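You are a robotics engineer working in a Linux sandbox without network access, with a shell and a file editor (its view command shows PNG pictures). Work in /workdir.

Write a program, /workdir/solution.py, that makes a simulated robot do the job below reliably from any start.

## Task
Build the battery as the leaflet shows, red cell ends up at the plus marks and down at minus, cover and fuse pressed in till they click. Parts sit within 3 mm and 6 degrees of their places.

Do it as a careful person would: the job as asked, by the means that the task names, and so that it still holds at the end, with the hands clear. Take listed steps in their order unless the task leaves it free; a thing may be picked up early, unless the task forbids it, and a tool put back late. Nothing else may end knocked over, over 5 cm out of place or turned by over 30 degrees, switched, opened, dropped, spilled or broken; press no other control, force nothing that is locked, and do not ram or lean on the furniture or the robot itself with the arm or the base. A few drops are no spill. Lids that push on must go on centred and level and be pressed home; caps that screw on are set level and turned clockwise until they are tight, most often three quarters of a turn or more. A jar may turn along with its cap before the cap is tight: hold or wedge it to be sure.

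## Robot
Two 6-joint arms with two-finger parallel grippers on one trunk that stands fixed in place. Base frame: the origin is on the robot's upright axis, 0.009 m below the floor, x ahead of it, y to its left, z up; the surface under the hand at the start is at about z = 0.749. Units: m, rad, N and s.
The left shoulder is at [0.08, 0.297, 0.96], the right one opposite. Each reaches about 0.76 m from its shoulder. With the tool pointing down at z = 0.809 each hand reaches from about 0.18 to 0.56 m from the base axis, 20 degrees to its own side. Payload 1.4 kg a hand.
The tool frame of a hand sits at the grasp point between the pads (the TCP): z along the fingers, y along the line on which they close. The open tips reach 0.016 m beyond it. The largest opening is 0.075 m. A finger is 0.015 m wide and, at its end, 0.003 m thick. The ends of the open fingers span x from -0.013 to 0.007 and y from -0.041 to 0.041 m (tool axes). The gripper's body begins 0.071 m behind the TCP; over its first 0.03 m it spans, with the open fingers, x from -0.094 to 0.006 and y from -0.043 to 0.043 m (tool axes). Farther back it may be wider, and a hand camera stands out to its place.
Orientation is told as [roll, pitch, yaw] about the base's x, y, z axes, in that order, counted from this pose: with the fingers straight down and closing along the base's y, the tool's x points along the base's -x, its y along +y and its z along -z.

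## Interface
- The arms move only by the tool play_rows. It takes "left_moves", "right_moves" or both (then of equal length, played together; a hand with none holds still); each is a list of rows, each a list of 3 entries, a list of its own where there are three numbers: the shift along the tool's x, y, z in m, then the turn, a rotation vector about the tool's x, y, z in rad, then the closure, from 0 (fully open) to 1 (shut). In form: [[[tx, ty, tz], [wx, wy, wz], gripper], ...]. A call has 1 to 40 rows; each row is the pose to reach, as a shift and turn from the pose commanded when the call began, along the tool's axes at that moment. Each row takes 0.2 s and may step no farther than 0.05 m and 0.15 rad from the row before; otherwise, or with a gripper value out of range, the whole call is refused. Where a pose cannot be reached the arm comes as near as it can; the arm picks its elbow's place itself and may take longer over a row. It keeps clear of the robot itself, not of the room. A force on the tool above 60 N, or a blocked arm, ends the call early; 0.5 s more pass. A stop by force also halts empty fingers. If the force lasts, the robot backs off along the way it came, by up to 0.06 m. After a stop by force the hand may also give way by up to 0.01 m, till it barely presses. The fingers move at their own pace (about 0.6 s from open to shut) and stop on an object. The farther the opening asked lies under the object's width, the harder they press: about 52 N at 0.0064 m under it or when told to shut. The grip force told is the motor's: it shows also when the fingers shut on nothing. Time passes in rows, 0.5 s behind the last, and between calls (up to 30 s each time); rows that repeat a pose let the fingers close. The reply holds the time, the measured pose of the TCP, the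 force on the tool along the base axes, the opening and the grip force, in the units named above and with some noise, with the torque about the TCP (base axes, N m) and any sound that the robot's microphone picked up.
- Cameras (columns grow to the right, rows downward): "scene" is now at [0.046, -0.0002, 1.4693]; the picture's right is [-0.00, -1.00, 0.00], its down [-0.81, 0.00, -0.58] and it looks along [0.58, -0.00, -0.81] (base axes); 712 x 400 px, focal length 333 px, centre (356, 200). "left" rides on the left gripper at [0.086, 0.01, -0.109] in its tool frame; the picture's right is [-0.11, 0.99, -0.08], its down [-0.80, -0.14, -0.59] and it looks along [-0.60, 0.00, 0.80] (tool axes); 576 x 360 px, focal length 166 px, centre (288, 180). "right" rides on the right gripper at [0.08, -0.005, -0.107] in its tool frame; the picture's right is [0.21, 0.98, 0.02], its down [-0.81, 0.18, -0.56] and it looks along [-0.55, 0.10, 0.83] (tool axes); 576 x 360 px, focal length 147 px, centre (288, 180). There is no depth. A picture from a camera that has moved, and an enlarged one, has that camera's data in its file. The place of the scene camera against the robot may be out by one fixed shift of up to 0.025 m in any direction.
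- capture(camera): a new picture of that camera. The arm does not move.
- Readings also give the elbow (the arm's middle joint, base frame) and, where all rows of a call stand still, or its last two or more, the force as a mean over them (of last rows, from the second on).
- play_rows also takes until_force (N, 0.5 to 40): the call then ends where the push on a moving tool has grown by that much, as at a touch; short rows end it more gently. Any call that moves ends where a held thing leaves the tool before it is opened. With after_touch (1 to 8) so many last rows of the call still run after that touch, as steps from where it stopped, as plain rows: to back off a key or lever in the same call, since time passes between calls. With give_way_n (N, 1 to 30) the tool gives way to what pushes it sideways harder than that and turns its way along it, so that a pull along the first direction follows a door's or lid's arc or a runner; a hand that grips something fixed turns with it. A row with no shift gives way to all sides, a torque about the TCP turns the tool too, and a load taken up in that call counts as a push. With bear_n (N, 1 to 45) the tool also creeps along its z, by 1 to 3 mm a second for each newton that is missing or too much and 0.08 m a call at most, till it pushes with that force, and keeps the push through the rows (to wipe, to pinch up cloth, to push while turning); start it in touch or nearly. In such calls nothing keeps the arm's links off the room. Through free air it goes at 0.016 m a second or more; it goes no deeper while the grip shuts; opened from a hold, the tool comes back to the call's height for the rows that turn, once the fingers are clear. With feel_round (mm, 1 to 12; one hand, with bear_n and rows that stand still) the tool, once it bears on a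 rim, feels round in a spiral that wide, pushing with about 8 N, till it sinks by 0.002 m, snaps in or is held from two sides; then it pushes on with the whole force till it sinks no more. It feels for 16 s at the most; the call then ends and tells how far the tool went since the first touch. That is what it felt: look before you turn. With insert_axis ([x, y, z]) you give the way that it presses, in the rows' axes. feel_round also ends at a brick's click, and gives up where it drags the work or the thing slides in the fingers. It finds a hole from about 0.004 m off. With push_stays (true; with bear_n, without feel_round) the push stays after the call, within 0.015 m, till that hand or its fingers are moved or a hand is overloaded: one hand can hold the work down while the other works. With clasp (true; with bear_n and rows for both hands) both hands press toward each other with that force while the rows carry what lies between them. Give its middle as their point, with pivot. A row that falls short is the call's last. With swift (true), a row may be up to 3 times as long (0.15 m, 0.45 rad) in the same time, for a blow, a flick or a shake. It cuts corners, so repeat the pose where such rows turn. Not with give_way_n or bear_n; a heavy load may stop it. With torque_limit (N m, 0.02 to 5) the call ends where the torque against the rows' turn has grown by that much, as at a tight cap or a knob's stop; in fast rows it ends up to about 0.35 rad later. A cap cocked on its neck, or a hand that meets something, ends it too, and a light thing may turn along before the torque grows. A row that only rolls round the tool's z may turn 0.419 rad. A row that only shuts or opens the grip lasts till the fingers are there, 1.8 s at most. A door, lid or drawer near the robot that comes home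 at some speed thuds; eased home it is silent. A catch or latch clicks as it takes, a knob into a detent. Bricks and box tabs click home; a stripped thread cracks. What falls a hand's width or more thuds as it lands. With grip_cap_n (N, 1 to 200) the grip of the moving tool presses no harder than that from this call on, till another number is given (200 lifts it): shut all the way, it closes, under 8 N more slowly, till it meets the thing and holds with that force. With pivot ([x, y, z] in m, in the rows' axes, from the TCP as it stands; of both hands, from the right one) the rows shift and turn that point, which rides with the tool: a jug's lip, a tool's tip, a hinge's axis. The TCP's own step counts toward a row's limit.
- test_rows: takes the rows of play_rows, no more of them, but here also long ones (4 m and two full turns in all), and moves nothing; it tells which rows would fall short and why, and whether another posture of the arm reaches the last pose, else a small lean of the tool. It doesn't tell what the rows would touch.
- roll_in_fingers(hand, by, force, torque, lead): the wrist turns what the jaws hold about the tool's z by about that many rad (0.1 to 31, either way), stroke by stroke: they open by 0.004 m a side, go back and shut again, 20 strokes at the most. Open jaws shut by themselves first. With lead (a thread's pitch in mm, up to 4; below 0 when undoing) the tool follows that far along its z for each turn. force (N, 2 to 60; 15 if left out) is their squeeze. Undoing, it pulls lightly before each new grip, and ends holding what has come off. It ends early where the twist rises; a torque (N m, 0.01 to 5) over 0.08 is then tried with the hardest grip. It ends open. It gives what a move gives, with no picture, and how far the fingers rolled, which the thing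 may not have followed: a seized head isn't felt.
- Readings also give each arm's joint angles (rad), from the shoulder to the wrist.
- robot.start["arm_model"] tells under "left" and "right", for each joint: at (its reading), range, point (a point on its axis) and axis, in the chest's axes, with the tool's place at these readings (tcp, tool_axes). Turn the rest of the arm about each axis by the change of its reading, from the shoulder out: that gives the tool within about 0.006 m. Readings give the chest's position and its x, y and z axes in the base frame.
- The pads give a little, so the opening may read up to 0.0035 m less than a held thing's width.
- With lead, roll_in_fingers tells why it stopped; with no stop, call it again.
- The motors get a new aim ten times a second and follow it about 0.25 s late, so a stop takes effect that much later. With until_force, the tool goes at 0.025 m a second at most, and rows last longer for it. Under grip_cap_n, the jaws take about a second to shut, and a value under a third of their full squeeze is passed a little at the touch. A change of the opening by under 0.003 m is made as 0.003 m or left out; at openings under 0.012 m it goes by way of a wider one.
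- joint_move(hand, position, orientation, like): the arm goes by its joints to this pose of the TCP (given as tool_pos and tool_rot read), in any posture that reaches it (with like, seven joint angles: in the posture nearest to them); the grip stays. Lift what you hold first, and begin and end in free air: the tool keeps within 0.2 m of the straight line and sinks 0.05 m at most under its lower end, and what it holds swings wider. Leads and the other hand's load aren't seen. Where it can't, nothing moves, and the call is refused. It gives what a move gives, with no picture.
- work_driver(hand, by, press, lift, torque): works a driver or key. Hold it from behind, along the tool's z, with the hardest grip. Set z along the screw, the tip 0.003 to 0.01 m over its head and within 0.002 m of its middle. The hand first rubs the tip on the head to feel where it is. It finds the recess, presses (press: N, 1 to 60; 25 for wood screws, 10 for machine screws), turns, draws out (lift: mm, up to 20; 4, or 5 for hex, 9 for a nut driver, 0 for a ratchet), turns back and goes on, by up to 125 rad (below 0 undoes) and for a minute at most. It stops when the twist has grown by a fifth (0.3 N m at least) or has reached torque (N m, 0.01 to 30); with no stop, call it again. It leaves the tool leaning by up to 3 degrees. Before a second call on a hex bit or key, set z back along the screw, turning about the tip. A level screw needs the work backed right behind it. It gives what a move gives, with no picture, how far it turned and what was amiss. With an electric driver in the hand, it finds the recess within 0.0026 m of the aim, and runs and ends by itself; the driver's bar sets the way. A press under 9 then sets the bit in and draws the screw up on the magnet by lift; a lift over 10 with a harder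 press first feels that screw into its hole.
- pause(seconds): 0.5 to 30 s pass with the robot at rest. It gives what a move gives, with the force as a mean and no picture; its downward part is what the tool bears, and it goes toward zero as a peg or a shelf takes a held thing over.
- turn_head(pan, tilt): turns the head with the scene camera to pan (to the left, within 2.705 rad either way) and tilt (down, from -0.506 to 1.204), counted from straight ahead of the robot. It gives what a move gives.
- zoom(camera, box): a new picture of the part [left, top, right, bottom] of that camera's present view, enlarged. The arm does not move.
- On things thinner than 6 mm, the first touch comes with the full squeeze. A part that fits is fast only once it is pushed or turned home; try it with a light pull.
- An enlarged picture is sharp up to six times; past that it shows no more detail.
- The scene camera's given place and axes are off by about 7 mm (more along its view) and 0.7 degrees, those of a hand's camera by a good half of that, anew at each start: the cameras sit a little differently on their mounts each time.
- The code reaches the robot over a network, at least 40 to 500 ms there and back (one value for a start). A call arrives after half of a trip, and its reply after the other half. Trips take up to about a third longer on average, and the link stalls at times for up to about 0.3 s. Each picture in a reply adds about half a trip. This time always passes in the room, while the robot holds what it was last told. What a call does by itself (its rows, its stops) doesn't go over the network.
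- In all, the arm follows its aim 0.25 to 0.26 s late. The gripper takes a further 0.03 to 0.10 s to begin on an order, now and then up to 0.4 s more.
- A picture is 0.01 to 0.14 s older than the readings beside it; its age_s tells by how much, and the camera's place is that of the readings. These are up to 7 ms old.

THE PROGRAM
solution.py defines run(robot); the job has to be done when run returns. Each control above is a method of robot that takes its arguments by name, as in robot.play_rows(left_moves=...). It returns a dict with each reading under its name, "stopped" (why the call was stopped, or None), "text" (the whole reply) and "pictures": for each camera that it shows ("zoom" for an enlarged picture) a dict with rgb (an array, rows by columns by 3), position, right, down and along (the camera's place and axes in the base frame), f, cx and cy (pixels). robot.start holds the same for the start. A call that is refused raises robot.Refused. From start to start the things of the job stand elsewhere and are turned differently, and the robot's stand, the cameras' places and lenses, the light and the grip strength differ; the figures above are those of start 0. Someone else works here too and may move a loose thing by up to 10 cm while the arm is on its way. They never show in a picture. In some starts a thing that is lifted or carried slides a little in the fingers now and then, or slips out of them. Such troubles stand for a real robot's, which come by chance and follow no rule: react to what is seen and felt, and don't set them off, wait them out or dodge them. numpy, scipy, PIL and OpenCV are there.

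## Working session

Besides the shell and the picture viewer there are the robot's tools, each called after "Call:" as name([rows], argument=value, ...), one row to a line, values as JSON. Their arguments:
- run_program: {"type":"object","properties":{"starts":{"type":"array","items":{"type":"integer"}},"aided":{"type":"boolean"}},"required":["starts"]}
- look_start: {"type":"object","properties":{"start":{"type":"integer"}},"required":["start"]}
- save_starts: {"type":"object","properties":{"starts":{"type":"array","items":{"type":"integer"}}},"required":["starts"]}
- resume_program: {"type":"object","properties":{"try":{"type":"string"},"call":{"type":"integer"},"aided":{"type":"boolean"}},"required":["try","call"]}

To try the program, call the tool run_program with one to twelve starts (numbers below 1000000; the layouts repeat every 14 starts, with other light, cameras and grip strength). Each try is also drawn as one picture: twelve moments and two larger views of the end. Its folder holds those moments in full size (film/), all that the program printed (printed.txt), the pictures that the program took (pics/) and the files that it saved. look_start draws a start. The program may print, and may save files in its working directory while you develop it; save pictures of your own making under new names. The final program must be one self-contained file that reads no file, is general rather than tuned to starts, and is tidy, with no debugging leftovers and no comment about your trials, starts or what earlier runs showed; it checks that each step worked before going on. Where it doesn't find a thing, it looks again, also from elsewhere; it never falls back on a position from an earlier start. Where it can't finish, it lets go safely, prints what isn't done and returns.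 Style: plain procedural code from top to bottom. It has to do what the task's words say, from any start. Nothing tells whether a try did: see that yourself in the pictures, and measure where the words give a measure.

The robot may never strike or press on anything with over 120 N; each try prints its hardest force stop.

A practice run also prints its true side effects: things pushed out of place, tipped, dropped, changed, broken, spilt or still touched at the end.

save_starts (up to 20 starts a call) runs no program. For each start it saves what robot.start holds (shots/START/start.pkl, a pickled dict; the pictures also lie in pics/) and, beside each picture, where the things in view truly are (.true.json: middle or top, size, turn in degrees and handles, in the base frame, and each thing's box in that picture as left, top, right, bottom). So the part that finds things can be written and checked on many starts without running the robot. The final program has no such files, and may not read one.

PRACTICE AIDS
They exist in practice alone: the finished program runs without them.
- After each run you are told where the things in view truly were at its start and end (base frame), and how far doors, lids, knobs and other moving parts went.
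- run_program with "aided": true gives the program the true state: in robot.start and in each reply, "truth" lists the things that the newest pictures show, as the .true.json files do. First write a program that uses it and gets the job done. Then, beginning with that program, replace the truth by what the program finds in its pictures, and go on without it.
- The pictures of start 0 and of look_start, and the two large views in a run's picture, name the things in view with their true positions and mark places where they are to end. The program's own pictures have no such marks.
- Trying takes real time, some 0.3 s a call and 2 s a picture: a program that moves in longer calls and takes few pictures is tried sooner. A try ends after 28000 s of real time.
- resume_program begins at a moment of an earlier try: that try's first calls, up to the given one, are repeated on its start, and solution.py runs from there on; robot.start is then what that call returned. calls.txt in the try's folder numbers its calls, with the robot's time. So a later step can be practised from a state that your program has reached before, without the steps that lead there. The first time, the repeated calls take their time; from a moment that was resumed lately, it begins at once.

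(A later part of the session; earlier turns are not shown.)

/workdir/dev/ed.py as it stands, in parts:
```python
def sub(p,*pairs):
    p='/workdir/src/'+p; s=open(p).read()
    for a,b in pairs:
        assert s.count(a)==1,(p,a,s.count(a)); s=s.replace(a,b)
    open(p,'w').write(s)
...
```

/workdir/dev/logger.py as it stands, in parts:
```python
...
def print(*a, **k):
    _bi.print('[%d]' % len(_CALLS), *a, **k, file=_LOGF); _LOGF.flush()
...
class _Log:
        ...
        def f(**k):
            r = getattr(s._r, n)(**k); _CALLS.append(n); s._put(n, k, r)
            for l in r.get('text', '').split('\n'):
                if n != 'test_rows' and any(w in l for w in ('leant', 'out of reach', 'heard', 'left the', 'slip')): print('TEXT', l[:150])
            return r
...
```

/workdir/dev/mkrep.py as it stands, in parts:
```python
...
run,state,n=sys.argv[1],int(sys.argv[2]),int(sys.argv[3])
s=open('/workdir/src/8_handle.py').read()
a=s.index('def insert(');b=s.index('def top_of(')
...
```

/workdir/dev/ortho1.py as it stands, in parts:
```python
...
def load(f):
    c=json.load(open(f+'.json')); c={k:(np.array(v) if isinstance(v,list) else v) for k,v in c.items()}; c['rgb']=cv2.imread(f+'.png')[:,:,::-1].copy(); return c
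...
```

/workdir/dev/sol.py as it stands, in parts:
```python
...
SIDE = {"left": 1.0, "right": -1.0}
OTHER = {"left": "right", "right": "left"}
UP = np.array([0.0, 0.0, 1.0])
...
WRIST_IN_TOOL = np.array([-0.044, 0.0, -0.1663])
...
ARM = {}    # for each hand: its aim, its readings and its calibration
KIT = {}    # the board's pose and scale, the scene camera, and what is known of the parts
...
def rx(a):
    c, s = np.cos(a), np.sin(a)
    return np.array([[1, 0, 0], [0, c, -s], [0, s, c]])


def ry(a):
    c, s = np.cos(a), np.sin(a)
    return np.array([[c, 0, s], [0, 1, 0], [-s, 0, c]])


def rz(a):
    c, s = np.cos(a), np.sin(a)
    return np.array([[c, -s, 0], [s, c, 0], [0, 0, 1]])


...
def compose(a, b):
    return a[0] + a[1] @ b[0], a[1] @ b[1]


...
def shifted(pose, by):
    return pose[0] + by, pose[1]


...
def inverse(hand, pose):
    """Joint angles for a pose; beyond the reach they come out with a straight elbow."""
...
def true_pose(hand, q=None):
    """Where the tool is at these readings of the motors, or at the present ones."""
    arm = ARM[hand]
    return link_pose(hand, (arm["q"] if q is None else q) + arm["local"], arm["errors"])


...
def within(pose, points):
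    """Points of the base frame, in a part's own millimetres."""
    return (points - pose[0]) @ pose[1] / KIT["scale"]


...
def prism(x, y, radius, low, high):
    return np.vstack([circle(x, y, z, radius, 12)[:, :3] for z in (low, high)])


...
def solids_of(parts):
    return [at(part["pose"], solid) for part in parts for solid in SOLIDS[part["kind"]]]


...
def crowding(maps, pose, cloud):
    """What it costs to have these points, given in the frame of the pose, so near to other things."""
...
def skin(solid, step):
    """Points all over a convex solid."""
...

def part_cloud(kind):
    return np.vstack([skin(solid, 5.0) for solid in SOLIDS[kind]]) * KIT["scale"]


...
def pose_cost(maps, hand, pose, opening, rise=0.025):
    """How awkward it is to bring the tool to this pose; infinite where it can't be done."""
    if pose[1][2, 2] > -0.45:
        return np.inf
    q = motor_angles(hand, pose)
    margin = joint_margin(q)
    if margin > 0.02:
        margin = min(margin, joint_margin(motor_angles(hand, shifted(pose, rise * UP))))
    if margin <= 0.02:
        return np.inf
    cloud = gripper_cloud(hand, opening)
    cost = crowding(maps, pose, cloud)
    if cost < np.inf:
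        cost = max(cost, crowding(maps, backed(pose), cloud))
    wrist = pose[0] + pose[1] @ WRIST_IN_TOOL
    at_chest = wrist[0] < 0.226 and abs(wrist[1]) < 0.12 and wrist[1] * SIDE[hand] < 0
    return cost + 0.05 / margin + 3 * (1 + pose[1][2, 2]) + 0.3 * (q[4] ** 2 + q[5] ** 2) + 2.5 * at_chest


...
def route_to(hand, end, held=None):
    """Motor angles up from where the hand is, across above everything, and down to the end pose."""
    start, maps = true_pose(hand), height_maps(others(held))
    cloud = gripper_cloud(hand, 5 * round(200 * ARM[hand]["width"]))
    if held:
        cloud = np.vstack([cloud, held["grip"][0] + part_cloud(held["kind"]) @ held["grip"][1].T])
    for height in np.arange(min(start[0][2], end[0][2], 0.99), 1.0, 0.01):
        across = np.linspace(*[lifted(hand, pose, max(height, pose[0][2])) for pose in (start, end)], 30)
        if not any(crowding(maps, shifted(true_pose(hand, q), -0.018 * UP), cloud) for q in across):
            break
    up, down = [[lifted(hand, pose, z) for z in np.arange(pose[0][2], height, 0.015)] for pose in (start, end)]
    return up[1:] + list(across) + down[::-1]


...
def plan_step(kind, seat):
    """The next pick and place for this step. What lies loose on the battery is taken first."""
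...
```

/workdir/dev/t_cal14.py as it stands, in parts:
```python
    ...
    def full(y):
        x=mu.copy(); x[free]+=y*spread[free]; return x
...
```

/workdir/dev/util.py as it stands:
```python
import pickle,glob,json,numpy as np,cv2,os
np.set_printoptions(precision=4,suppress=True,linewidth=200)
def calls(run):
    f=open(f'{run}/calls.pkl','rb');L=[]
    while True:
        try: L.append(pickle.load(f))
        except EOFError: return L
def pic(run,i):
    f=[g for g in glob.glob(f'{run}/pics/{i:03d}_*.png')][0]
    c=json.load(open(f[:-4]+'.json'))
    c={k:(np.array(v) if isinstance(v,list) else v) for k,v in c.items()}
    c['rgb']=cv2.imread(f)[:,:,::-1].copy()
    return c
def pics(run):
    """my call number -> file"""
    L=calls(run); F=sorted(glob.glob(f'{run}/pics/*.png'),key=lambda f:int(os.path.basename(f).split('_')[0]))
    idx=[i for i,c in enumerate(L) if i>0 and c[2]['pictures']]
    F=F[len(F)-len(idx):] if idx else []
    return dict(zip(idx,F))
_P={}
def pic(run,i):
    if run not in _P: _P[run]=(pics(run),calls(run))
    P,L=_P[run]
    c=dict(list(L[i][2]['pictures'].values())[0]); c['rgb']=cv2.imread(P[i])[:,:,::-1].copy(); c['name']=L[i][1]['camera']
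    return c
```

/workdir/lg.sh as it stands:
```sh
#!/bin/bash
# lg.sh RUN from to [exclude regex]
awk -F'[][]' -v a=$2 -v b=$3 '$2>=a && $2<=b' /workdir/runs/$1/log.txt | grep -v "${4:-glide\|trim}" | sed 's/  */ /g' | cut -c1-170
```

```bash
cd /workdir/dev && cat > t_lean.py <<'EOF'
import glob,sys
from util import *
import sol as S
from scipy.spatial.transform import Rotation
rows=[]
for run in sorted(glob.glob('../runs/05[147]_start*')+glob.glob('../runs/04[158]_start*')+glob.glob('../runs/03[06]_start*')):
    L=calls(run)
    for i,c in enumerate(L):
        r=c[2]
        if 'left_tool_pos' not in r: continue
        for h in S.SIDE:
            if c[0]=='play_rows' and h+'_moves' in c[1]:
                R=Rotation.from_euler('xyz',r[h+'_tool_rot']).as_matrix()@S.DOWN
                p=np.array(r[h+'_tool_pos']); q=S.inverse(h,(p,R)); w=p+R@S.WRIST_IN_TOOL
                cc=q[1]+q[2]+q[3]
                w0=w-S.rz(q[0])@[S.WRIST*np.sin(cc),0,S.WRIST*np.cos(cc)]
                rows.append((w0[0],w0[1]*S.SIDE[h],w0[2],w[0],w[1]*S.SIDE[h],w[2],'leant' in r['text'],run[-12:],i,h,q.round(2)))
rows.sort(key=lambda r:r[0])
seen=set()
for r in rows:
    k=(r[7],r[8]//30,r[6])
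    if k in seen or r[2]>1.03: continue
    seen.add(k); print(np.round(r[:6],3),*r[6:])
    if len(seen)>24: break
print()
for r in rows:
    if r[6]: print(np.round(r[:6],3),*r[6:])
EOF
python3 t_lean.py
```

```text
[0.167 0.17  1.029 0.209 0.119 0.994] False 048_start169 695 right [ 0.88 -0.04  2.74 -0.63  0.6   0.55]
[0.174 0.166 0.994 0.218 0.115 0.964] False 048_start169 663 right [ 0.86  0.17  2.75 -0.93  0.61  0.53]
[0.186 0.161 0.985 0.227 0.115 0.945] False 051_start195 394 right [ 0.83  0.25  2.72 -0.83  0.55  0.47]
[0.187 0.163 0.985 0.229 0.118 0.945] False 048_start181 439 right [ 0.82  0.25  2.72 -0.82  0.54  0.46]
[0.187 0.163 0.985 0.229 0.118 0.944] False 054_start209 391 right [ 0.82  0.25  2.72 -0.81  0.54  0.47]
[0.187 0.161 0.985 0.229 0.116 0.945] False 057_start223 435 right [ 0.83  0.25  2.71 -0.82  0.54  0.45]
[0.187 0.159 0.983 0.229 0.113 0.942] False 045_start167 435 right [ 0.83  0.27  2.71 -0.83  0.56  0.46]
[0.188 0.159 0.985 0.229 0.114 0.944] False 036_start139 410 right [ 0.83  0.26  2.7  -0.8   0.54  0.48]
[0.188 0.161 0.984 0.231 0.116 0.943] False 041_start153 388 right [ 0.82  0.26  2.71 -0.82  0.54  0.46]
[0.19  0.123 1.028 0.227 0.074 0.987] False 041_start148 597 right [ 0.94  0.14  2.54 -0.53  0.69  0.74]
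[0.191 0.123 1.029 0.228 0.073 0.989] False 041_start148 601 right [ 0.93  0.14  2.54 -0.53  0.69  0.74]
[0.191 0.161 0.985 0.233 0.117 0.943] False 051_start195 383 right [ 0.81  0.26  2.7  -0.79  0.53  0.45]
[0.192 0.125 1.029 0.229 0.076 0.988] False 045_start162 608 right [ 0.93  0.14  2.54 -0.53  0.68  0.73]
[0.192 0.123 1.03  0.229 0.074 0.988] False 057_start218 604 right [ 0.93  0.14  2.53 -0.51  0.69  0.75]
[0.193 0.171 1.025 0.239 0.127 0.988] False 045_start159 640 right [ 0.77  0.04  2.68 -0.61  0.49  0.61]
[0.194 0.124 1.024 0.231 0.075 0.982] False 045_start162 633 right [ 0.92  0.16  2.54 -0.53  0.68  0.73]
[0.195 0.124 1.026 0.231 0.076 0.983] False 057_start218 634 right [ 0.92  0.16  2.54 -0.51  0.68  0.75]
[0.195 0.17  1.02  0.24  0.127 0.981] False 045_start159 661 right [ 0.77  0.07  2.68 -0.62  0.48  0.61]
[0.195 0.16  0.96  0.238 0.116 0.919] False 054_start209 389 right [ 0.8   0.41  2.69 -0.95  0.51  0.45]
[0.195 0.124 1.03  0.232 0.077 0.986] False 054_start204 707 right [ 0.91  0.14  2.53 -0.47  0.66  0.76]
[0.196 0.164 1.022 0.241 0.119 0.984] False 054_start197 640 right [ 0.78  0.07  2.66 -0.62  0.44  0.55]
[0.196 0.191 1.027 0.246 0.151 0.989] False 041_start147 608 right [ 0.68 -0.01  2.72 -0.59  0.41  0.55]
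[0.197 0.149 1.028 0.237 0.106 0.983] False 048_start171 750 right [ 0.83  0.09  2.61 -0.48  0.68  0.83]
[0.197 0.162 1.025 0.242 0.117 0.987] False 045_start155 615 right [ 0.79  0.07  2.65 -0.6   0.45  0.56]
[0.198 0.19  1.026 0.247 0.151 0.988] False 057_start217 665 right [ 0.67 -0.    2.71 -0.6   0.41  0.54]

[0.258 0.469 1.223 0.266 0.476 1.149] True 045_start154 651 right [-0.71 -0.04  1.86  1.19 -0.6  -1.34]
[0.301 0.009 0.973 0.284 0.03  0.905] True 045_start154 666 right [ 0.88  0.75  1.85  0.93  0.38 -0.8 ]
[ 0.306 -0.006  0.975  0.286  0.019  0.908] True 045_start154 650 right [ 0.89  0.79  1.77  1.02  0.42 -0.75]
[0.309 0.068 0.965 0.286 0.089 0.898] True 057_start217 642 right [ 0.75  0.68  2.04  0.84  0.46 -0.81]
[0.309 0.068 0.966 0.287 0.089 0.899] True 057_start217 640 right [ 0.75  0.68  2.05  0.84  0.46 -0.81]
[0.309 0.068 0.966 0.287 0.089 0.899] True 057_start217 641 right [ 0.75  0.68  2.05  0.84  0.46 -0.81]
[0.309 0.068 0.966 0.287 0.089 0.899] True 057_start217 639 right [ 0.75  0.68  2.04  0.84  0.46 -0.81]
[0.309 0.068 0.966 0.287 0.089 0.899] True 057_start217 638 right [ 0.75  0.68  2.04  0.84  0.46 -0.81]
[0.309 0.068 0.966 0.287 0.089 0.899] True 057_start217 637 right [ 0.75  0.68  2.04  0.84  0.45 -0.81]
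[0.309 0.058 0.996 0.287 0.08  0.929] True 057_start217 645 right [ 0.77  0.61  2.    0.96  0.45 -0.79]
[0.309 0.068 0.966 0.287 0.089 0.899] True 057_start217 643 right [ 0.75  0.68  2.04  0.85  0.46 -0.81]
[0.309 0.068 0.966 0.287 0.089 0.899] True 057_start217 644 right [ 0.75  0.68  2.04  0.85  0.46 -0.81]
[0.31  0.069 0.966 0.287 0.089 0.899] True 057_start217 636 right [ 0.75  0.68  2.04  0.84  0.45 -0.81]
[0.31  0.069 0.966 0.288 0.09  0.899] True 057_start217 635 right [ 0.75  0.68  2.04  0.84  0.45 -0.81]
[0.31  0.07  0.965 0.288 0.09  0.898] True 057_start217 634 right [ 0.74  0.68  2.04  0.84  0.44 -0.81]
```

```bash
cd /workdir && cat v.py | head -30; grep -n "def gripper_solids" -A22 src/5_shapes.py; grep -n "def arm_solids" -A22 src/*.py; python3 v.py 057_start217:632,633,651,652
```

```text
import sys; sys.path.insert(0,'/workdir/dev')
from util import *
import cv2,numpy as np
rows=[]
for a in sys.argv[1:]:
    run,ns=a.split(':')
    ims=[]
    for n in ns.split(','):
        im=cv2.imread(f'/workdir/runs/{run}/fit{int(n[1:]):03d}.jpg') if n[0]=='f' else pic('/workdir/runs/'+run,int(n))['rgb'][:,:,::-1]
        ims.append(np.pad(im,((0,400-im.shape[0]),(0,0),(0,0))))
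    rows.append(np.hstack(ims))
W=max(i.shape[1] for i in rows)
cv2.imwrite('/workdir/a.png',np.vstack([np.pad(i,((0,0),(0,W-i.shape[1]),(0,0))) for i in rows]))
113:def gripper_solids(hand, opening):
114-    """The fingers, the body and the camera, in the tool's frame."""
115-    sections = [(TIP[2], -0.0065, 0.006, 0.003), (-0.012, -0.034, 0.007, 0.008), (-0.055, -0.095, 0.008, 0.024), (-0.075, -0.095, 0.008, 0.026)]
116-    camera, axes = ARM[hand]["mount"]
117-    return ([finger(side, opening, piece) for piece in (sections[:2], sections[1:]) for side in (-1, 1)]
118-            + [corners((-0.095, -0.046, -0.18), (0.008, 0.046, -0.064)), camera + corners((-0.013, -0.013, -0.025), (0.013, 0.013, 0)) @ axes.T])
119-
120-
121-def hand_solids(hand, pose):
122-    return [pose[0] + solid @ pose[1].T for solid in gripper_solids(hand, ARM[hand]["width"])]
123-
124-
125-def arm_solids(hand, camera):
126-    """What of this arm can stand in the way of that camera."""
127-    q, solids = ARM[hand]["q"], hand_solids(hand, true_pose(hand))
128-    if camera == hand:
129-        return solids[:-1]
130-    joint = shoulder(hand)
131-    for length, angle in ((UPPER_ARM, q[1]), (FOREARM, q[1] + q[2] - CRANK), (WRIST, q[1:4].sum())):
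132-        axes = rz(q[0]) @ ry(angle)
133-        solids.append(joint + corners((-0.045, -0.045, -0.04), (0.045, 0.045, length + 0.04)) @ axes.T)
134-        joint = joint + length * axes[:, 2]
135-    return solids
src/5_shapes.py:125:def arm_solids(hand, camera):
src/5_shapes.py-126-    """What of this arm can stand in the way of that camera."""
src/5_shapes.py-127-    q, solids = ARM[hand]["q"], hand_solids(hand, true_pose(hand))
src/5_shapes.py-128-    if camera == hand:
src/5_shapes.py-129-        return solids[:-1]
src/5_shapes.py-130-    joint = shoulder(hand)
src/5_shapes.py-131-    for length, angle in ((UPPER_ARM, q[1]), (FOREARM, q[1] + q[2] - CRANK), (WRIST, q[1:4].sum())):
src/5_shapes.py-132-        axes = rz(q[0]) @ ry(angle)
src/5_shapes.py-133-        solids.append(joint + corners((-0.045, -0.045, -0.04), (0.045, 0.045, length + 0.04)) @ axes.T)
src/5_shapes.py-134-        joint = joint + length * axes[:, 2]
src/5_shapes.py-135-    return solids
src/5_shapes.py-136-
src/5_shapes.py-137-
src/5_shapes.py-138-def hidden(eye, points, solids, behind=False):
src/5_shapes.py-139-    """Which points have one of the convex solids between them and the eye, or also behind them."""
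src/5_shapes.py-140-    rays = eye - points
src/5_shapes.py-141-    rays /= np.linalg.norm(rays, axis=1, keepdims=True)
src/5_shapes.py-142-    out = np.zeros(len(points), bool)
src/5_shapes.py-143-    for solid in solids:
src/5_shapes.py-144-        if np.linalg.norm(np.cross(solid.mean(0) - points, rays), axis=1).min() > norm(np.ptp(solid, axis=0)) * 0.7:
src/5_shapes.py-145-            continue
src/5_shapes.py-146-        hull = ConvexHull(solid)
src/5_shapes.py-147-        planes, bevel = hull.equations, max(2e-4, 0.008 * np.cbrt(hull.volume))
```

View /workdir/a.png

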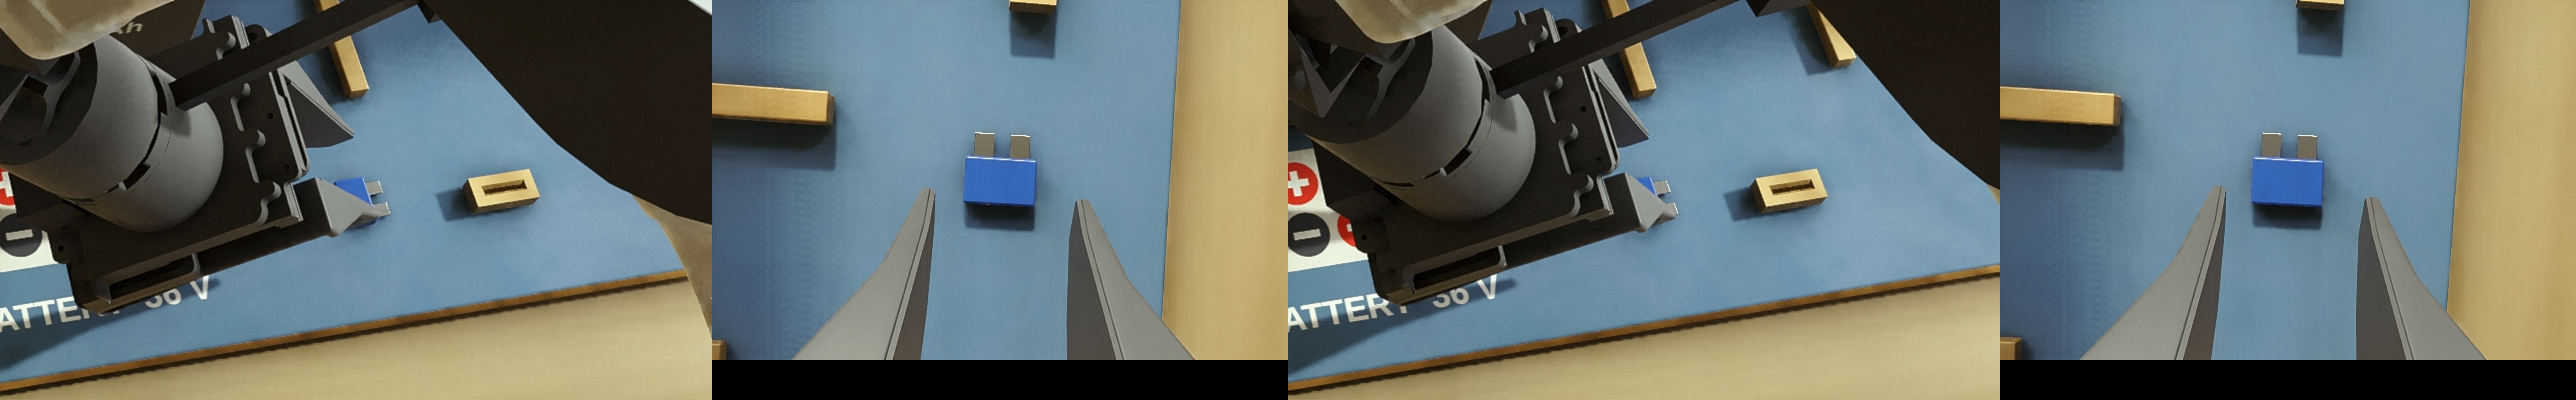

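```bash
cd /workdir && ls runs/057_start217/film/ && cat > dev/t_wrist.py <<'EOF'
import sys,pickle
from util import *
import sol as S
from scipy.spatial.transform import Rotation
# find hand-camera pictures in which the other arm's wrist is visible
for run in sorted(glob.glob('../runs/057_start21[0-7]')):
    L=calls(run)
    for i,c in enumerate(L):
        r=c[2]
        if i and r['pictures'] and c[1].get('camera') in S.SIDE:
            h=S.OTHER[c[1]['camera']]
            j=i
            while h+'_tool_pos' not in L[j][2]: j-=1
            r2=L[j][2]
            R=Rotation.from_euler('xyz',r2[h+'_tool_rot']).as_matrix()@S.DOWN
            w=np.array(r2[h+'_tool_pos'])+R@S.WRIST_IN_TOOL
            P=list(r['pictures'].values())[0]
            d=w-np.array(P['position']); z=d@P['along']
            x=P['cx']+P['f']*(d@P['right'])/z; y=P['cy']+P['f']*(d@P['down'])/z
            if z>0 and 80<x<500 and 70<y<300 and P['f']/z>600: print(run[-12:],i,round(x),round(y),round(P['f']/z))
EOF
cd dev && python3 t_wrist.py | head -20
```

```text
00_0s.png
01_33s.png
02_73s.png
03_130s.png
04_189s.png
05_268s.png
06_377s.png
07_531s.png
08_698s.png
09_876s.png
10_1025s.png
11_1147s.png
```

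```bash
cd /workdir/dev && sed -i 's/80<x<500 and 70<y<300 and P\[.f.\]\/z>600/60<x<520 and 50<y<320 and P["f"]\/z>300/' t_wrist.py && python3 t_wrist.py | head; cd ..; python3 - <<'EOF'
import cv2,numpy as np,glob
fs=['runs/057_start220/film/'+f for f in sorted(__import__('os').listdir('runs/057_start220/film'))]
ims=[cv2.imread(fs[i]) for i in (0,1,4,10)]
print(ims[0].shape)
cv2.imwrite('a.png',np.vstack([np.hstack(ims[:2]),np.hstack(ims[2:])]))
EOF
```

```text
(400, 640, 3)
```

View /workdir/a.png

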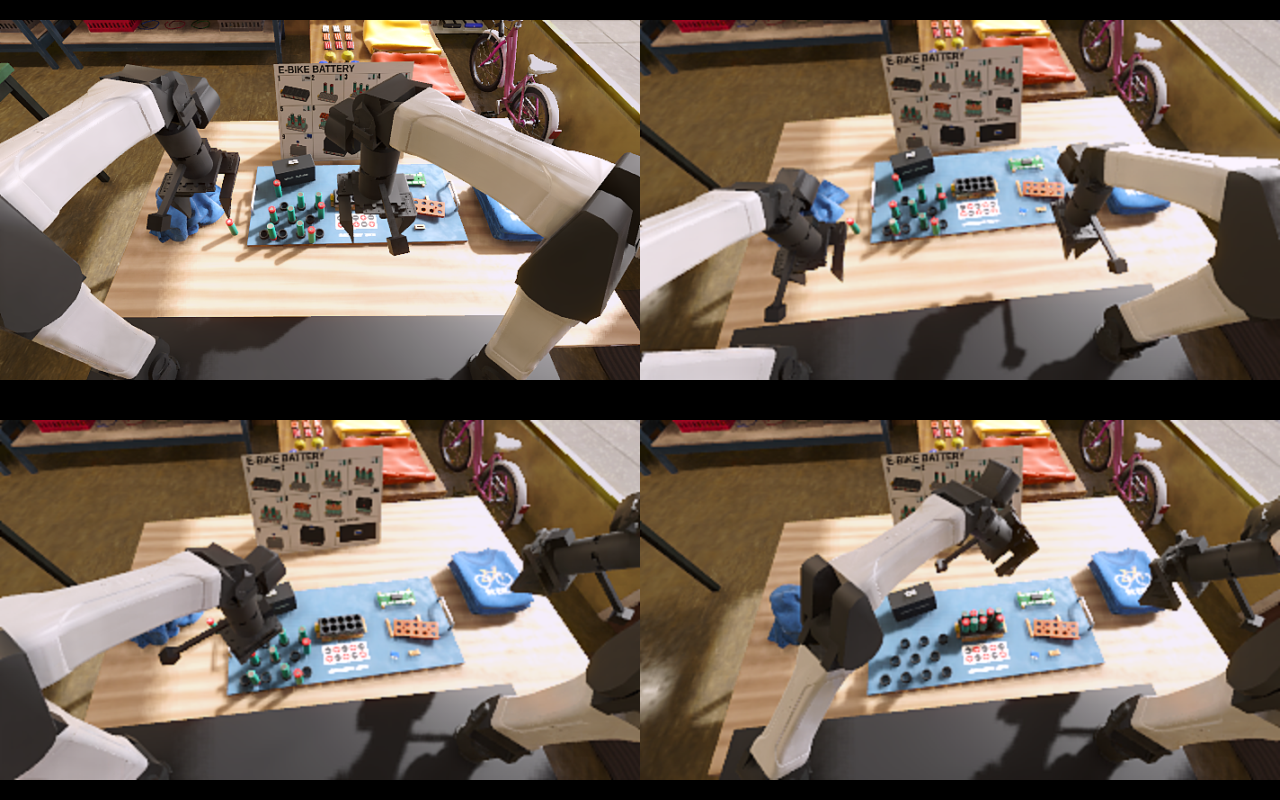

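```bash
cd /workdir/dev && cat logger.py | head -70; cat > t_motor.py <<'EOF'
import glob,sys,pickle
from util import *
import sol as S
from scipy.spatial.transform import Rotation
from scipy.spatial import ConvexHull
rows=[]
ang=np.linspace(0,2*np.pi,48)
def rim(L,r): return np.vstack([np.c_[np.full(48,-l),r*np.cos(ang),r*np.sin(ang)] for l in np.linspace(0.03,L,8)])
for run in sorted(glob.glob('../runs/05[147]_start*')+glob.glob('../runs/04[158]_start*')):
    L=calls(run); st=sorted(glob.glob(run+'/state*.pkl'),key=lambda f:int(f.split('state')[-1][:-4]))
    ns=[int(f.split('state')[-1][:-4]) for f in st]
    cur=None
    for i,c in enumerate(L):
        r=c[2]
        if 'left_tool_pos' not in r or c[0]!='play_rows': continue
        k=np.searchsorted(ns,i)-1
        if k<1 or k==len(ns)-1: continue
        if cur!=k:
            d=pickle.load(open(st[k],'rb')); cur=k
            S.ARM.update(d[0]); S.KIT.clear(); S.KIT.update(d[1])
            cov=[p for p in S.KIT['built']+S.KIT['loose'] if p['kind']=='cover']
            planes=[ConvexHull(s).equations for s in S.solids_of(cov)]
        if not planes: continue
        for h in S.SIDE:
            if h+'_moves' in c[1]:
                R=Rotation.from_euler('xyz',r[h+'_tool_rot']).as_matrix()@S.DOWN
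                q=S.inverse(h,(np.array(r[h+'_tool_pos']),R)); pose=S.true_pose(h,q); q=S.inverse(h,pose)
                ds=[]
                for Lr in ((0.085,0.03),(0.09,0.03),(0.095,0.03),(0.1,0.03)):
                    P=pose[0]+(S.WRIST_IN_TOOL+rim(*Lr)@(S.rx(q[4])@S.rz(q[5])))@pose[1].T
                    ds.append(min((P@e[:,:3].T+e[:,3]).max(1).min() for e in planes)*1000)
                rows.append((np.round(ds,1),'leant' in r['text'],run[-12:],i,h))
rows.sort(key=lambda r:r[0][2])
seen=set()
for r in rows:
    k=(r[2],r[3]//10,r[1])
    if k in seen and not r[1]: continue
    seen.add(k); print(*r)
    if len(seen)>16: break
EOF
python3 t_motor.py
```

```text
# ---- development logging wrapper
import pickle as _pickle, time as _time, traceback as _tb, builtins as _bi
_LOGF = open('log.txt', 'w')
_CALLS = []
def print(*a, **k):
    _bi.print('[%d]' % len(_CALLS), *a, **k, file=_LOGF); _LOGF.flush()
np.set_printoptions(precision=4, suppress=True, linewidth=200)
class _Log:
    def __init__(s, r):
        s._r = r; s.start = r.start; s.Refused = r.Refused; s._f = open('calls.pkl', 'wb'); s._put('start', {}, r.start)
    def _put(s, n, k, r):
        d = {a: b for a, b in r.items() if a != 'pictures'}
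        d['pictures'] = {c: {a: b for a, b in p.items() if a != 'rgb'} for c, p in r.get('pictures', {}).items()}
        _pickle.dump((n, k, d, _time.time()), s._f); s._f.flush()
    def __getattr__(s, n):
        def f(**k):
            r = getattr(s._r, n)(**k); _CALLS.append(n); s._put(n, k, r)
            for l in r.get('text', '').split('\n'):
                if n != 'test_rows' and any(w in l for w in ('leant', 'out of reach', 'heard', 'left the', 'slip')): print('TEXT', l[:150])
            return r
        return f
_run = run
def run(robot):
    t = _time.time()
    try:
        _run(_Log(robot))
    except Exception:
        print(_tb.format_exc()); _bi.print(_tb.format_exc()[-500:])
    _bi.print('real s', round(_time.time() - t), 'cpu', round(_time.process_time()))
def dev_fit(views, part, before, met, missed, holder, tag=''):
    m, shown, hits = KIT['last_fit']; ims = {}; k = 0; stats = []
    for v, o, _ in m:
        im = ims.setdefault(v['camera'], (255 * (v['image'][:, :, ::-1] / 255) ** .7).astype(np.uint8).copy())
        for p, s, h in zip(project(v, o[:, :3]), shown[k:], hits[k:]):
            if s: im[int(p[1]), int(p[0])] = (0, 255, 255) if h else (255, 0, 255)
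        stats.append(f"{v['camera'][0]}{hits[k:k+len(o)].sum()}/{shown[k:k+len(o)].sum()}"); k += len(o)
    cv2.imwrite('fit%03d%s.jpg' % (len(_CALLS), tag), np.hstack([im[20:380, 68:644] if im.shape[0] > 360 else im for im in ims.values()]), [1, 95])
    d = compose(invert(before[0]), part['pose'])
    extra = ('grip change', ((compose(invert(true_pose(holder)), part['pose'])[0] - part['grip'][0]) * 1000).round(1)) if holder else ()
    print('fit', part['kind'], *stats, 'moved', ((part['pose'][0] - before[0][0]) * 1000).round(1), np.degrees(turn_vector(d[1])).round(1), *extra, (ARM[views[-1]['camera']]['local'] * 1000).round())
def dev_save(name):
    _pickle.dump((ARM, {k: v for k, v in KIT.items() if k != 'last_fit'}), open('state%03d.pkl' % len(_CALLS), 'wb')); print('STATE', name)
def dev_load(path):
    a, k = _pickle.load(open(path, 'rb')); ARM.update(a); KIT.update({'failed': [], 'clicks': 0}); KIT.update(k)
import sys as _sys
_close_views = close_views
def close_views(robot, cameras, part, point, marks=()):
    before = _pickle.loads(_pickle.dumps(ARM))
    views = _close_views(robot, cameras, part, point, marks)
    for h in ARM: before[h]['q'] = ARM[h]['q']
    _pickle.dump((_sys._getframe(1).f_code.co_name, before, {k: v for k, v in KIT.items() if k not in ('last_fit', 'near_views')}, part, [dict(v, image=None) for v in views]), open('case%03d.pkl' % len(_CALLS), 'wb'))
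    return views
[ 3.5  0.1 -2.7 -4.5] False 045_start154 658 right
[ 2.9  0.7 -2.7 -5. ] False 045_start154 667 right
[ 3.   1.  -2.4 -4.9] True 045_start154 666 right
[ 3.2 -0.5 -2.2 -5.3] False 057_start217 657 right
[ 2.6  0.3 -1.4 -0.8] True 045_start154 650 right
[ 2.6 -0.9 -0.9 -0.9] True 057_start217 634 right
[ 3.  -0.5 -0.1 -0.5] True 057_start217 636 right
[ 2.4 -0.6  0.1 -0.6] True 057_start217 635 right
[3.5 0.1 0.3 0.1] True 057_start217 643 right
[3.6 0.1 0.3 0.1] True 057_start217 644 right
[3.7 0.2 0.4 0.2] True 057_start217 637 right
[3.7 0.2 0.6 0.2] True 057_start217 638 right
[3.8 0.3 0.6 0.3] True 057_start217 640 right
[3.8 0.3 0.6 0.3] True 057_start217 641 right
[2.8 0.8 0.6 0.8] True 057_start217 642 right
[3.8 0.3 0.8 0.3] True 057_start217 639 right
[ 7.5  4.6  1.7 -1.4] False 057_start223 685 right
[10.9  7.3  3.6 -0.1] False 048_start181 679 right
[10.2  7.3  3.7  0.1] False 051_start195 640 right
[8.1 6.  4.6 4.7] False 045_start154 647 right
[12.6  9.   5.4  1.8] False 051_start195 639 right
[11.7  8.9  5.5  1.8] False 048_start181 680 right
[11.8  9.2  5.5  1.5] False 057_start214 678 right
[6.8 8.4 7.3 7.6] False 057_start210 646 right
[10.7  8.3  7.6  8. ] False 057_start217 631 right
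[13.9 10.9  7.7  3.8] False 057_start214 680 right
```

```bash
cd /workdir && cat src/5_shapes.py | sed -n 1,112p; sed -n 147,185p src/5_shapes.py
```

```text
# ---------------------------------------------------------------- shapes

# A part's y runs along the battery and its z points up as it is built in; a cell's z points to its red end.

def prism(x, y, radius, low, high):
    return np.vstack([circle(x, y, z, radius, 12)[:, :3] for z in (low, high)])


def block(x, y, dx, dy, low, high):
    return corners((x - dx, y - dy, low), (x + dx, y + dy, high))


BOARD_THICKNESS, HANDLE_V, HANDLE_TOP = 12.0, 289.0, 36.0
COVER_TOP, SOCKET_TOP = 69.5, 77.5
BOARD = block(0, 0, 140, 300, -BOARD_THICKNESS, 0)
FIXTURES = ([block(0, 0, 23.5, 56.5, 0, BASE_TOP), block(0, 0, 26.5, 59.5, 0, 17.5), block(0, 0, 33, 66, 0, 6),
             block(0, 64, 8, 5, 0, 14), block(-100, -180, 6, 13, 0, 8), BOARD]
            + [block(0, v, 58, 5, HANDLE_TOP - 8, HANDLE_TOP) for v in (-HANDLE_V, HANDLE_V)]
            + [block(u, v, 25, 4, 0, 8) for u in (-20, 70) for v in (-146, -234)]
            + [prism(u, v + 50 * k, 13, 0, 13.5) for u, v, n in ((-110, 105, 4), (-65, 130, 3), (-20, 105, 3)) for k in range(n)])
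SOLIDS = {"cell": [prism(0, 0, 9, -32.2, 32.2)],
          "spacer": [block(0, 0, 23.5, 56.5, 0, 10.5), prism(0, 33, 2, 10.5, 17.5), prism(0, -33, 2, 10.5, 17.5)],
          "contact board": [block(0, 0, 21, 54, 0, 1.6), block(0, 0, 8, 16, 1.6, 10.6)],
          "cover": [block(0, 0, 26.5, 59.5, 0, COVER_TOP), block(0, 0, 6.15, 13.1, COVER_TOP, SOCKET_TOP)],
          "fuse": [block(0, 0, 2.3, 9.4, 7, 18.9), block(0, 4.8, 0.45, 2.6, 0, 7), block(0, -4.8, 0.45, 2.6, 0, 7)]}
# For each kind: the height of its origin when built in, and how much higher it begins to engage,
# clears all that is built before it, and is in far enough to be let go.
SEATS = {"cell": (36.6, 21.9, 65.0, 17.0), "spacer": (61.5, 8.0, 8.0, 3.5), "contact board": (72.0, 7.0, 7.0, 3.5),
         "cover": (18.0, 54.0, 66.0, 5.0), "fuse": (88.5, 7.0, 9.0, 5.5)}
# Let go upright in the mouth of its socket, the fuse would topple. So it goes in leaning, one blade first.
FUSE_LEANING = np.array([0.2, 3.3, 0]), rx(0.3)
TEAL, ORANGE, GREEN, BLUE = np.array([[-0.7, 0.7, 0], [0.8, -0.4, -0.4], [-0.5, 1, -0.5], [-0.4, -0.4, 0.8]])
ANY = np.zeros(3)


def outward(outline, eye, middle):
    """Turns the outline's directions so that, seen from the eye, the middle is on its inside."""
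    sign = np.sign((np.cross(outline[:, 3:6], eye - outline[:, :3]) * (outline[:, :3] - middle)).sum(1))
    return np.c_[outline[:, :3], outline[:, 3:6] * sign[:, None], outline[:, 6:]]


def block_outline(solid, eye, step, change, creases=0, bevel=0.0):
    """The block's silhouette, and its inner edges with so many steps from point to point."""
    ends, lines = (solid.min(0) + bevel, solid.max(0) - bevel), []
    facing = eye < ends[0], eye > ends[1]
    for axis, i, j in itertools.product(range(3), (0, 1), (0, 1)):
        a, b = (axis + 1) % 3, (axis + 2) % 3
        points, out = np.array(ends), np.zeros(3)
        points[:, a], points[:, b], out[a], out[b] = ends[i][a], ends[j][b], 2 * i - 1, 2 * j - 1
        across = np.cross(np.eye(3)[axis], eye - points[0])
        if facing[i][a] != facing[j][b]:
            lines.append(line(*(points + bevel * unit(across * (across @ out))), step, change))
        elif creases and facing[i][a]:
            lines.append(line(*(points + bevel * unit(out)), creases * step))
    return outward(np.vstack(lines), eye, solid.mean(0))


def cell_outline(eye):
    near_end, edge = np.sign(eye[2]), np.arccos(9 / max(norm(eye[:2]), 10))
    lines = []
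    for side in (-1, 1):
        x, y, _ = rz(heading(eye) + side * edge) @ [9, 0, 0]
        lines += [line((x, y, -31), (x, y, 24), 3, -GREEN), line((x, y, 25), (x, y, 31.5), 3, TEAL)]
        rim = circle(0, 0, 32.25 * side, 8.75, 24, TEAL if side > 0 else -GREEN)
        toward = rim[:, :2] @ eye[:2] > 0
        lines.append(rim[~toward if side == near_end and abs(eye[2]) > 32.5 else toward])
    band = circle(0, 0, 24.5, 9, 24, -TEAL)
    disc = circle(0, 0, 32.5 * near_end, 4.0 if near_end > 0 else 7.2, 16, -TEAL * near_end)
    return np.vstack([outward(np.vstack(lines), eye, np.zeros(3)), outward(disc, eye, (0, 0, 32.5 * near_end)),
                      outward(band[band[:, :2] @ unit(eye[:2]) > 2], eye, (0, 0, -1000))])


def part_outline(part, eye):
    """The edges that the part shows to an eye at this place in its own frame."""
    kind, solids = part["kind"], SOLIDS[part["kind"]]
    if kind == "cell":
        return cell_outline(eye)
    if kind == "spacer":
        hole = (10.5, 6.15, 10, (1, 0, -0.5)) if eye[2] > 5 else (0, 9.6, 10, (-1, 0, 0.5))
        return np.vstack([block_outline(solids[0], eye, 4, -ORANGE)] + [circle(u, v, *hole) for u, v in POCKETS])
    if kind == "contact board":
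        return np.vstack([block_outline(solids[0], eye, 3, -GREEN), block_outline(solids[1], eye, 3, (0, 1, 0))]
                         + [rectangle(u, v, 1.7, 3.8, 8.2, 5, GREEN) for u in (-14.6, 14.6) for v in range(-40, 41, 20)])
    if kind == "cover":
        outline = np.vstack([block_outline(solids[0], eye, 4, ANY, 1.5, 1.5), block_outline(solids[1], eye, 2, ANY, 1),
                             rectangle(0, 0, SOCKET_TOP, 2.0, 9.0, 2, BRIGHTER)])
        on_ledge = np.abs(within(KIT["board"], at(part["pose"], outline[:, :3])) - SEATS[kind][0] * UP) < (30, 63, 4)
        return outline[~on_ledge.all(1)]
    metal = (-1, 0, 0.5) if 0 < within(KIT["board"], part["pose"][0])[2] < 5 else ANY
    return np.vstack([block_outline(solids[0], eye, 1.5, -BLUE)] + [block_outline(s, eye, 1.5, metal) for s in solids[1:]])


def solids_of(parts):
    return [at(part["pose"], solid) for part in parts for solid in SOLIDS[part["kind"]]]


def fixtures(sunk=0.0):
    return [at(KIT["board"], solid - sunk * UP) for solid in FIXTURES]


def others(part):
    return [other for other in KIT["loose"] + KIT["built"] if other is not part]


def built(kind):
    return [part for part in KIT["built"] if part["kind"] == kind]


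def finger(side, opening, sections):
    return np.array([(x, side * (opening / 2 + y), z) for z, low, high, thick in sections for x in (low, high) for y in (0, thick)])


        planes, bevel = hull.equations, max(2e-4, 0.008 * np.cbrt(hull.volume))
        rate = rays @ planes[:, :3].T + 1e-12
        t = -(points @ planes[:, :3].T + planes[:, 3] + bevel) / rate
        enter, leave = np.where(rate < 0, t, -1).max(1), np.where(rate > 0, t, 9).min(1)
        out |= (leave > enter) & (behind | (leave > 0)) & (enter < np.linalg.norm(eye - points, axis=1))
    return out


def middle_of(part):
    return at(part["pose"], SOLIDS[part["kind"]][0].mean(0))


def top_of(part):
    """The middle of the part's upper end, or of its upper side if it lies."""
    axis = part["pose"][1][:, 2]
    if abs(axis[2]) < 0.5:
        return np.r_[middle_of(part)[:2], solids_of([part])[0][:, 2].max()]
    heights = np.vstack(SOLIDS[part["kind"]])[:, 2]
    return at(part["pose"], (heights.max() if axis[2] > 0 else heights.min()) * UP)


def on_board(points, margin=0):
    return np.all(np.abs(within(KIT["board"], points)[..., :2]) < (140 + margin, 300 + margin), axis=-1)


def over_battery(points, margin=0):
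    return np.all(np.abs(within(KIT["board"], points)[..., :2]) < (26 + margin, 59 + margin), axis=-1)


def floor_height(points, in_pocket=False):
    """The height of the battery, the board or the table under these points."""
    battery = BASE_TOP - in_pocket * SEATS["cell"][1]
    for part in KIT["built"][len(POCKETS) - 1:]:
        battery = SEATS[part["kind"]][0] + SOLIDS[part["kind"]][0][:, 2].max()
    return KIT["board"][0][2] + KIT["scale"] * (battery * over_battery(points) - BOARD_THICKNESS * ~on_board(points))
```

```bash
cd /workdir && cat > dev/x.py <<'EOF'
from ed import *
sub('7_plan.py',
 ("def part_cloud(kind):", '''WRIST_MOTOR = skin(prism(0, 0, 0.031, 0.04, 0.091), 0.006) @ ry(np.pi / 2)


def hand_crowding(maps, q, pose, cloud):
    """The crowding of these points of the tool, or of the motor that stands out from the wrist."""
    wrist = compose(pose, (WRIST_IN_TOOL, rz(-q[5]) @ rx(-q[4])))
    return max(crowding(maps, pose, cloud), crowding(maps, wrist, WRIST_MOTOR))


def part_cloud(kind):'''),
 ("    cost = crowding(maps, pose, cloud)\n    if cost < np.inf:", "    cost = hand_crowding(maps, q, pose, cloud)\n    if cost < np.inf:"))
sub('8_handle.py',
 ("if not any(crowding(maps, shifted(true_pose(hand, q), -0.018 * UP), cloud) for q in across):",
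  "if not any(hand_crowding(maps, q, shifted(true_pose(hand, q), -0.018 * UP), cloud) for q in across):"))
EOF
cd dev && python3 x.py && cd .. && ./build.sh && cd dev && python3 -c "
import sol as S; print(S.WRIST_MOTOR.min(0),S.WRIST_MOTOR.max(0),len(S.WRIST_MOTOR))"; cd ..; ./lg.sh 057_start210 690 722 'trim\|glide' | cut -c1-250;  ./lg.sh 057_start214 636 650 'trim' | cut -c1-250
```

```text
[-0.091     -0.0299437 -0.0299437] [-0.04       0.0299437  0.0299437] 482
[692] fit fuse s34/45 s176/199 l21/50 l216/230 r28/50 r141/177 moved [-0.7 0.1 3.7] [ 8.6 -0.4 -3.1] [ -7. 12. -4. 1. -8. -16.]
[692] SEATED fuse [-0.7 0.1 3.6] [-0.6 -8.6]
[695] fit fuse s36/48 s143/173 r36/45 r114/148 moved [-0. 0.8 0.2] [ 3.7 0.5 -0.9] [-0. -5. -1. 6. -1. 4.]
[699] press 5 [-1.6 0.1 -3.7] [0. 0. 2.8] 0.009
[700] press 10 [-2.7 0.1 -2.5] [-1.2 -0.5 5. ] 0.009
[701] press 15 [-3.2 -0.1 -1.3] [-1.7 -0.2 11.4] 0.009
[702] press 20 [-3.1 0.1 -0.7] [-0.9 -0.8 18.3] 0.009
[703] press 25 [-2.9 0.3 0.1] [ 0.9 1.1 22.6] 0.009
[704] press 30 [-2. 0.9 1.6] [-1.2 -0.8 26.6] 0.009
[705] press 35 [-0.8 1.2 6.2] [-0.9 -0.7 30.6] 0.009
[706] TEXT heard: snap
[706] A move was stopped: stopped in row 4 (right hand): the force on the tool passed its limit at 64 N (the readings are from after the stop); the commanded pose is now 
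[708] pressed 40 1 -1.0
[715] fit fuse s40/44 s178/197 l30/44 l197/221 r43/44 r140/172 moved [-0.3 -0.6 0.6] [-0.3 1.2 -1. ] [ -7. 12. -4. 2. -8. -15.]
[715] SEATED fuse [-0.4 -0.5 0.6] [1.2 0.3]
[715] STATE built
[636] TEXT heard: snap
[636] glide right [-1. -2. -0. 3. -6. -0.] [-0.5 0. 1. ] [ 0. 1. 1. -1. 0. 0.] [0.2 0.3 2.8] 0.0541
[636] lowered 2 [ 0.8 -0.2 -0.6] -0.004
[636] let go True 0.0541
[639] glide right [-3. -3. 7. -3. -0. -1.] [ 0.3 -1.5 -0.2] [-1. -1. -1. 1. 0. -1.] [ 0.4 0.8 -1.3] 0.0701
[640] glide right [-1. 3. -4. 6. 1. -6.] [-0.4 -0.4 0.1] [-1. -1. 1. -1. -1. -1.] [ 2.2 -1.5 0.9] 0.0701
[643] fit cover s174/194 s150/150 l159/201 l162/164 r170/200 r215/218 moved [-0.6 -0. 0.3] [-0.1 0.1 -0.1] [-4. 1. 6. -4. -8. -6.]
[643] SEATED cover [-0.6 0. 0.3] [0.1 0.1]
[643] STATE 13
[646] PLAN fuse left 11.0 False 0 3 0.019 [-87. -19. 2.] [-111. -86. 2.]
[647] TEXT left hand out of reach, approached as far as the arm can: row 24 (row 24: the arm would meet the robot's body; short by 0.011 m and 0.0 rad)
[647] A move was stopped: out of reach
[650] glide left [ 1. -3. 2. 3. 1. 13.] [-0.6 -0.4 0.3] [ 1. -1. 1. 1. 1. 0.] [1.1 2.1 1.4] 0.0325
[650] STATE 13
```

```bash
cd /workdir && ./lg.sh 057_start214 650 700 'trim\|glide\|fit' | cut -c1-200 | head -12; cat > dev/t_replan.py <<'EOF'
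import sys,pickle,time
from util import *
import sol as S
for a in sys.argv[1:]:
    run,n,kind=a.split(':')
    A,K=pickle.load(open(f'../runs/{run}/state{int(n):03d}.pkl','rb')); S.ARM.update(A); S.KIT.clear(); S.KIT.update(K)
    t=time.time(); p=S.plan_step(kind,None)
    if not p: print(a,None); continue
    pose=S.compose(p['from'],p['grasp']['pose'])
    print(a,p['hand'],round(p['cost'],1),p['last'],p['number'],S.within(S.KIT['board'],p['from'][0]).round(),S.within(S.KIT['board'],p['to'][0]).round(),'wrist',pose[0]+pose[1]@S.WRIST_IN_TOOL,round(time.time()-t,1))
EOF
cd dev; python3 t_replan.py 057_start214:643:fuse 057_start217:627:fuse 057_start217:593:fuse 057_start217:607:fuse
```

```text
[650] STATE 13
[653] PLAN fuse right 11.3 False 0 17 0.019 [-87. -19. 2.] [ -95. -253. 2.]
[656] guesses [0.62 0.2 ]
[659] at grasp [ 0.8 -0.6 -0.7]
[660] gripped 0.0186 0.0194 [ 1. 0.1 -0.6]
[665] slid [-1. 0. 1.5] 0.0
[670] STATE 13
[673] PLAN fuse right 5.7 True 0.0052 1 0.019 [ -97. -253. 2.] [-0. 3. 89.]
[676] guesses [0.58 0.13]
[679] at grasp [-0.1 -1.7 -3.6]
[680] gripped 0.0186 0.0193 [ 3.3 0.1 -1.8]
[687] slid [4. 0. 0.] 3.4
057_start214:643:fuse left 11.0 False 3 [-87. -19.   2.] [-111.  -86.    2.] wrist [ 0.2402 -0.065   0.9331] 4.6
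057_start217:627:fuse right 8.2 False 3 [ -90. -128.    2.] [-101. -109.    2.] wrist [ 0.2917 -0.1875  0.9387] 4.5
057_start217:593:fuse right 11.6 False 17 [-107. -118.    2.] [-106. -246.    2.] wrist [ 0.2948 -0.2771  0.9386] 4.4
057_start217:607:fuse right 11.8 False 18 [-107. -118.    2.] [-106. -246.    2.] wrist [ 0.2925 -0.2505  0.9445] 4.5
```

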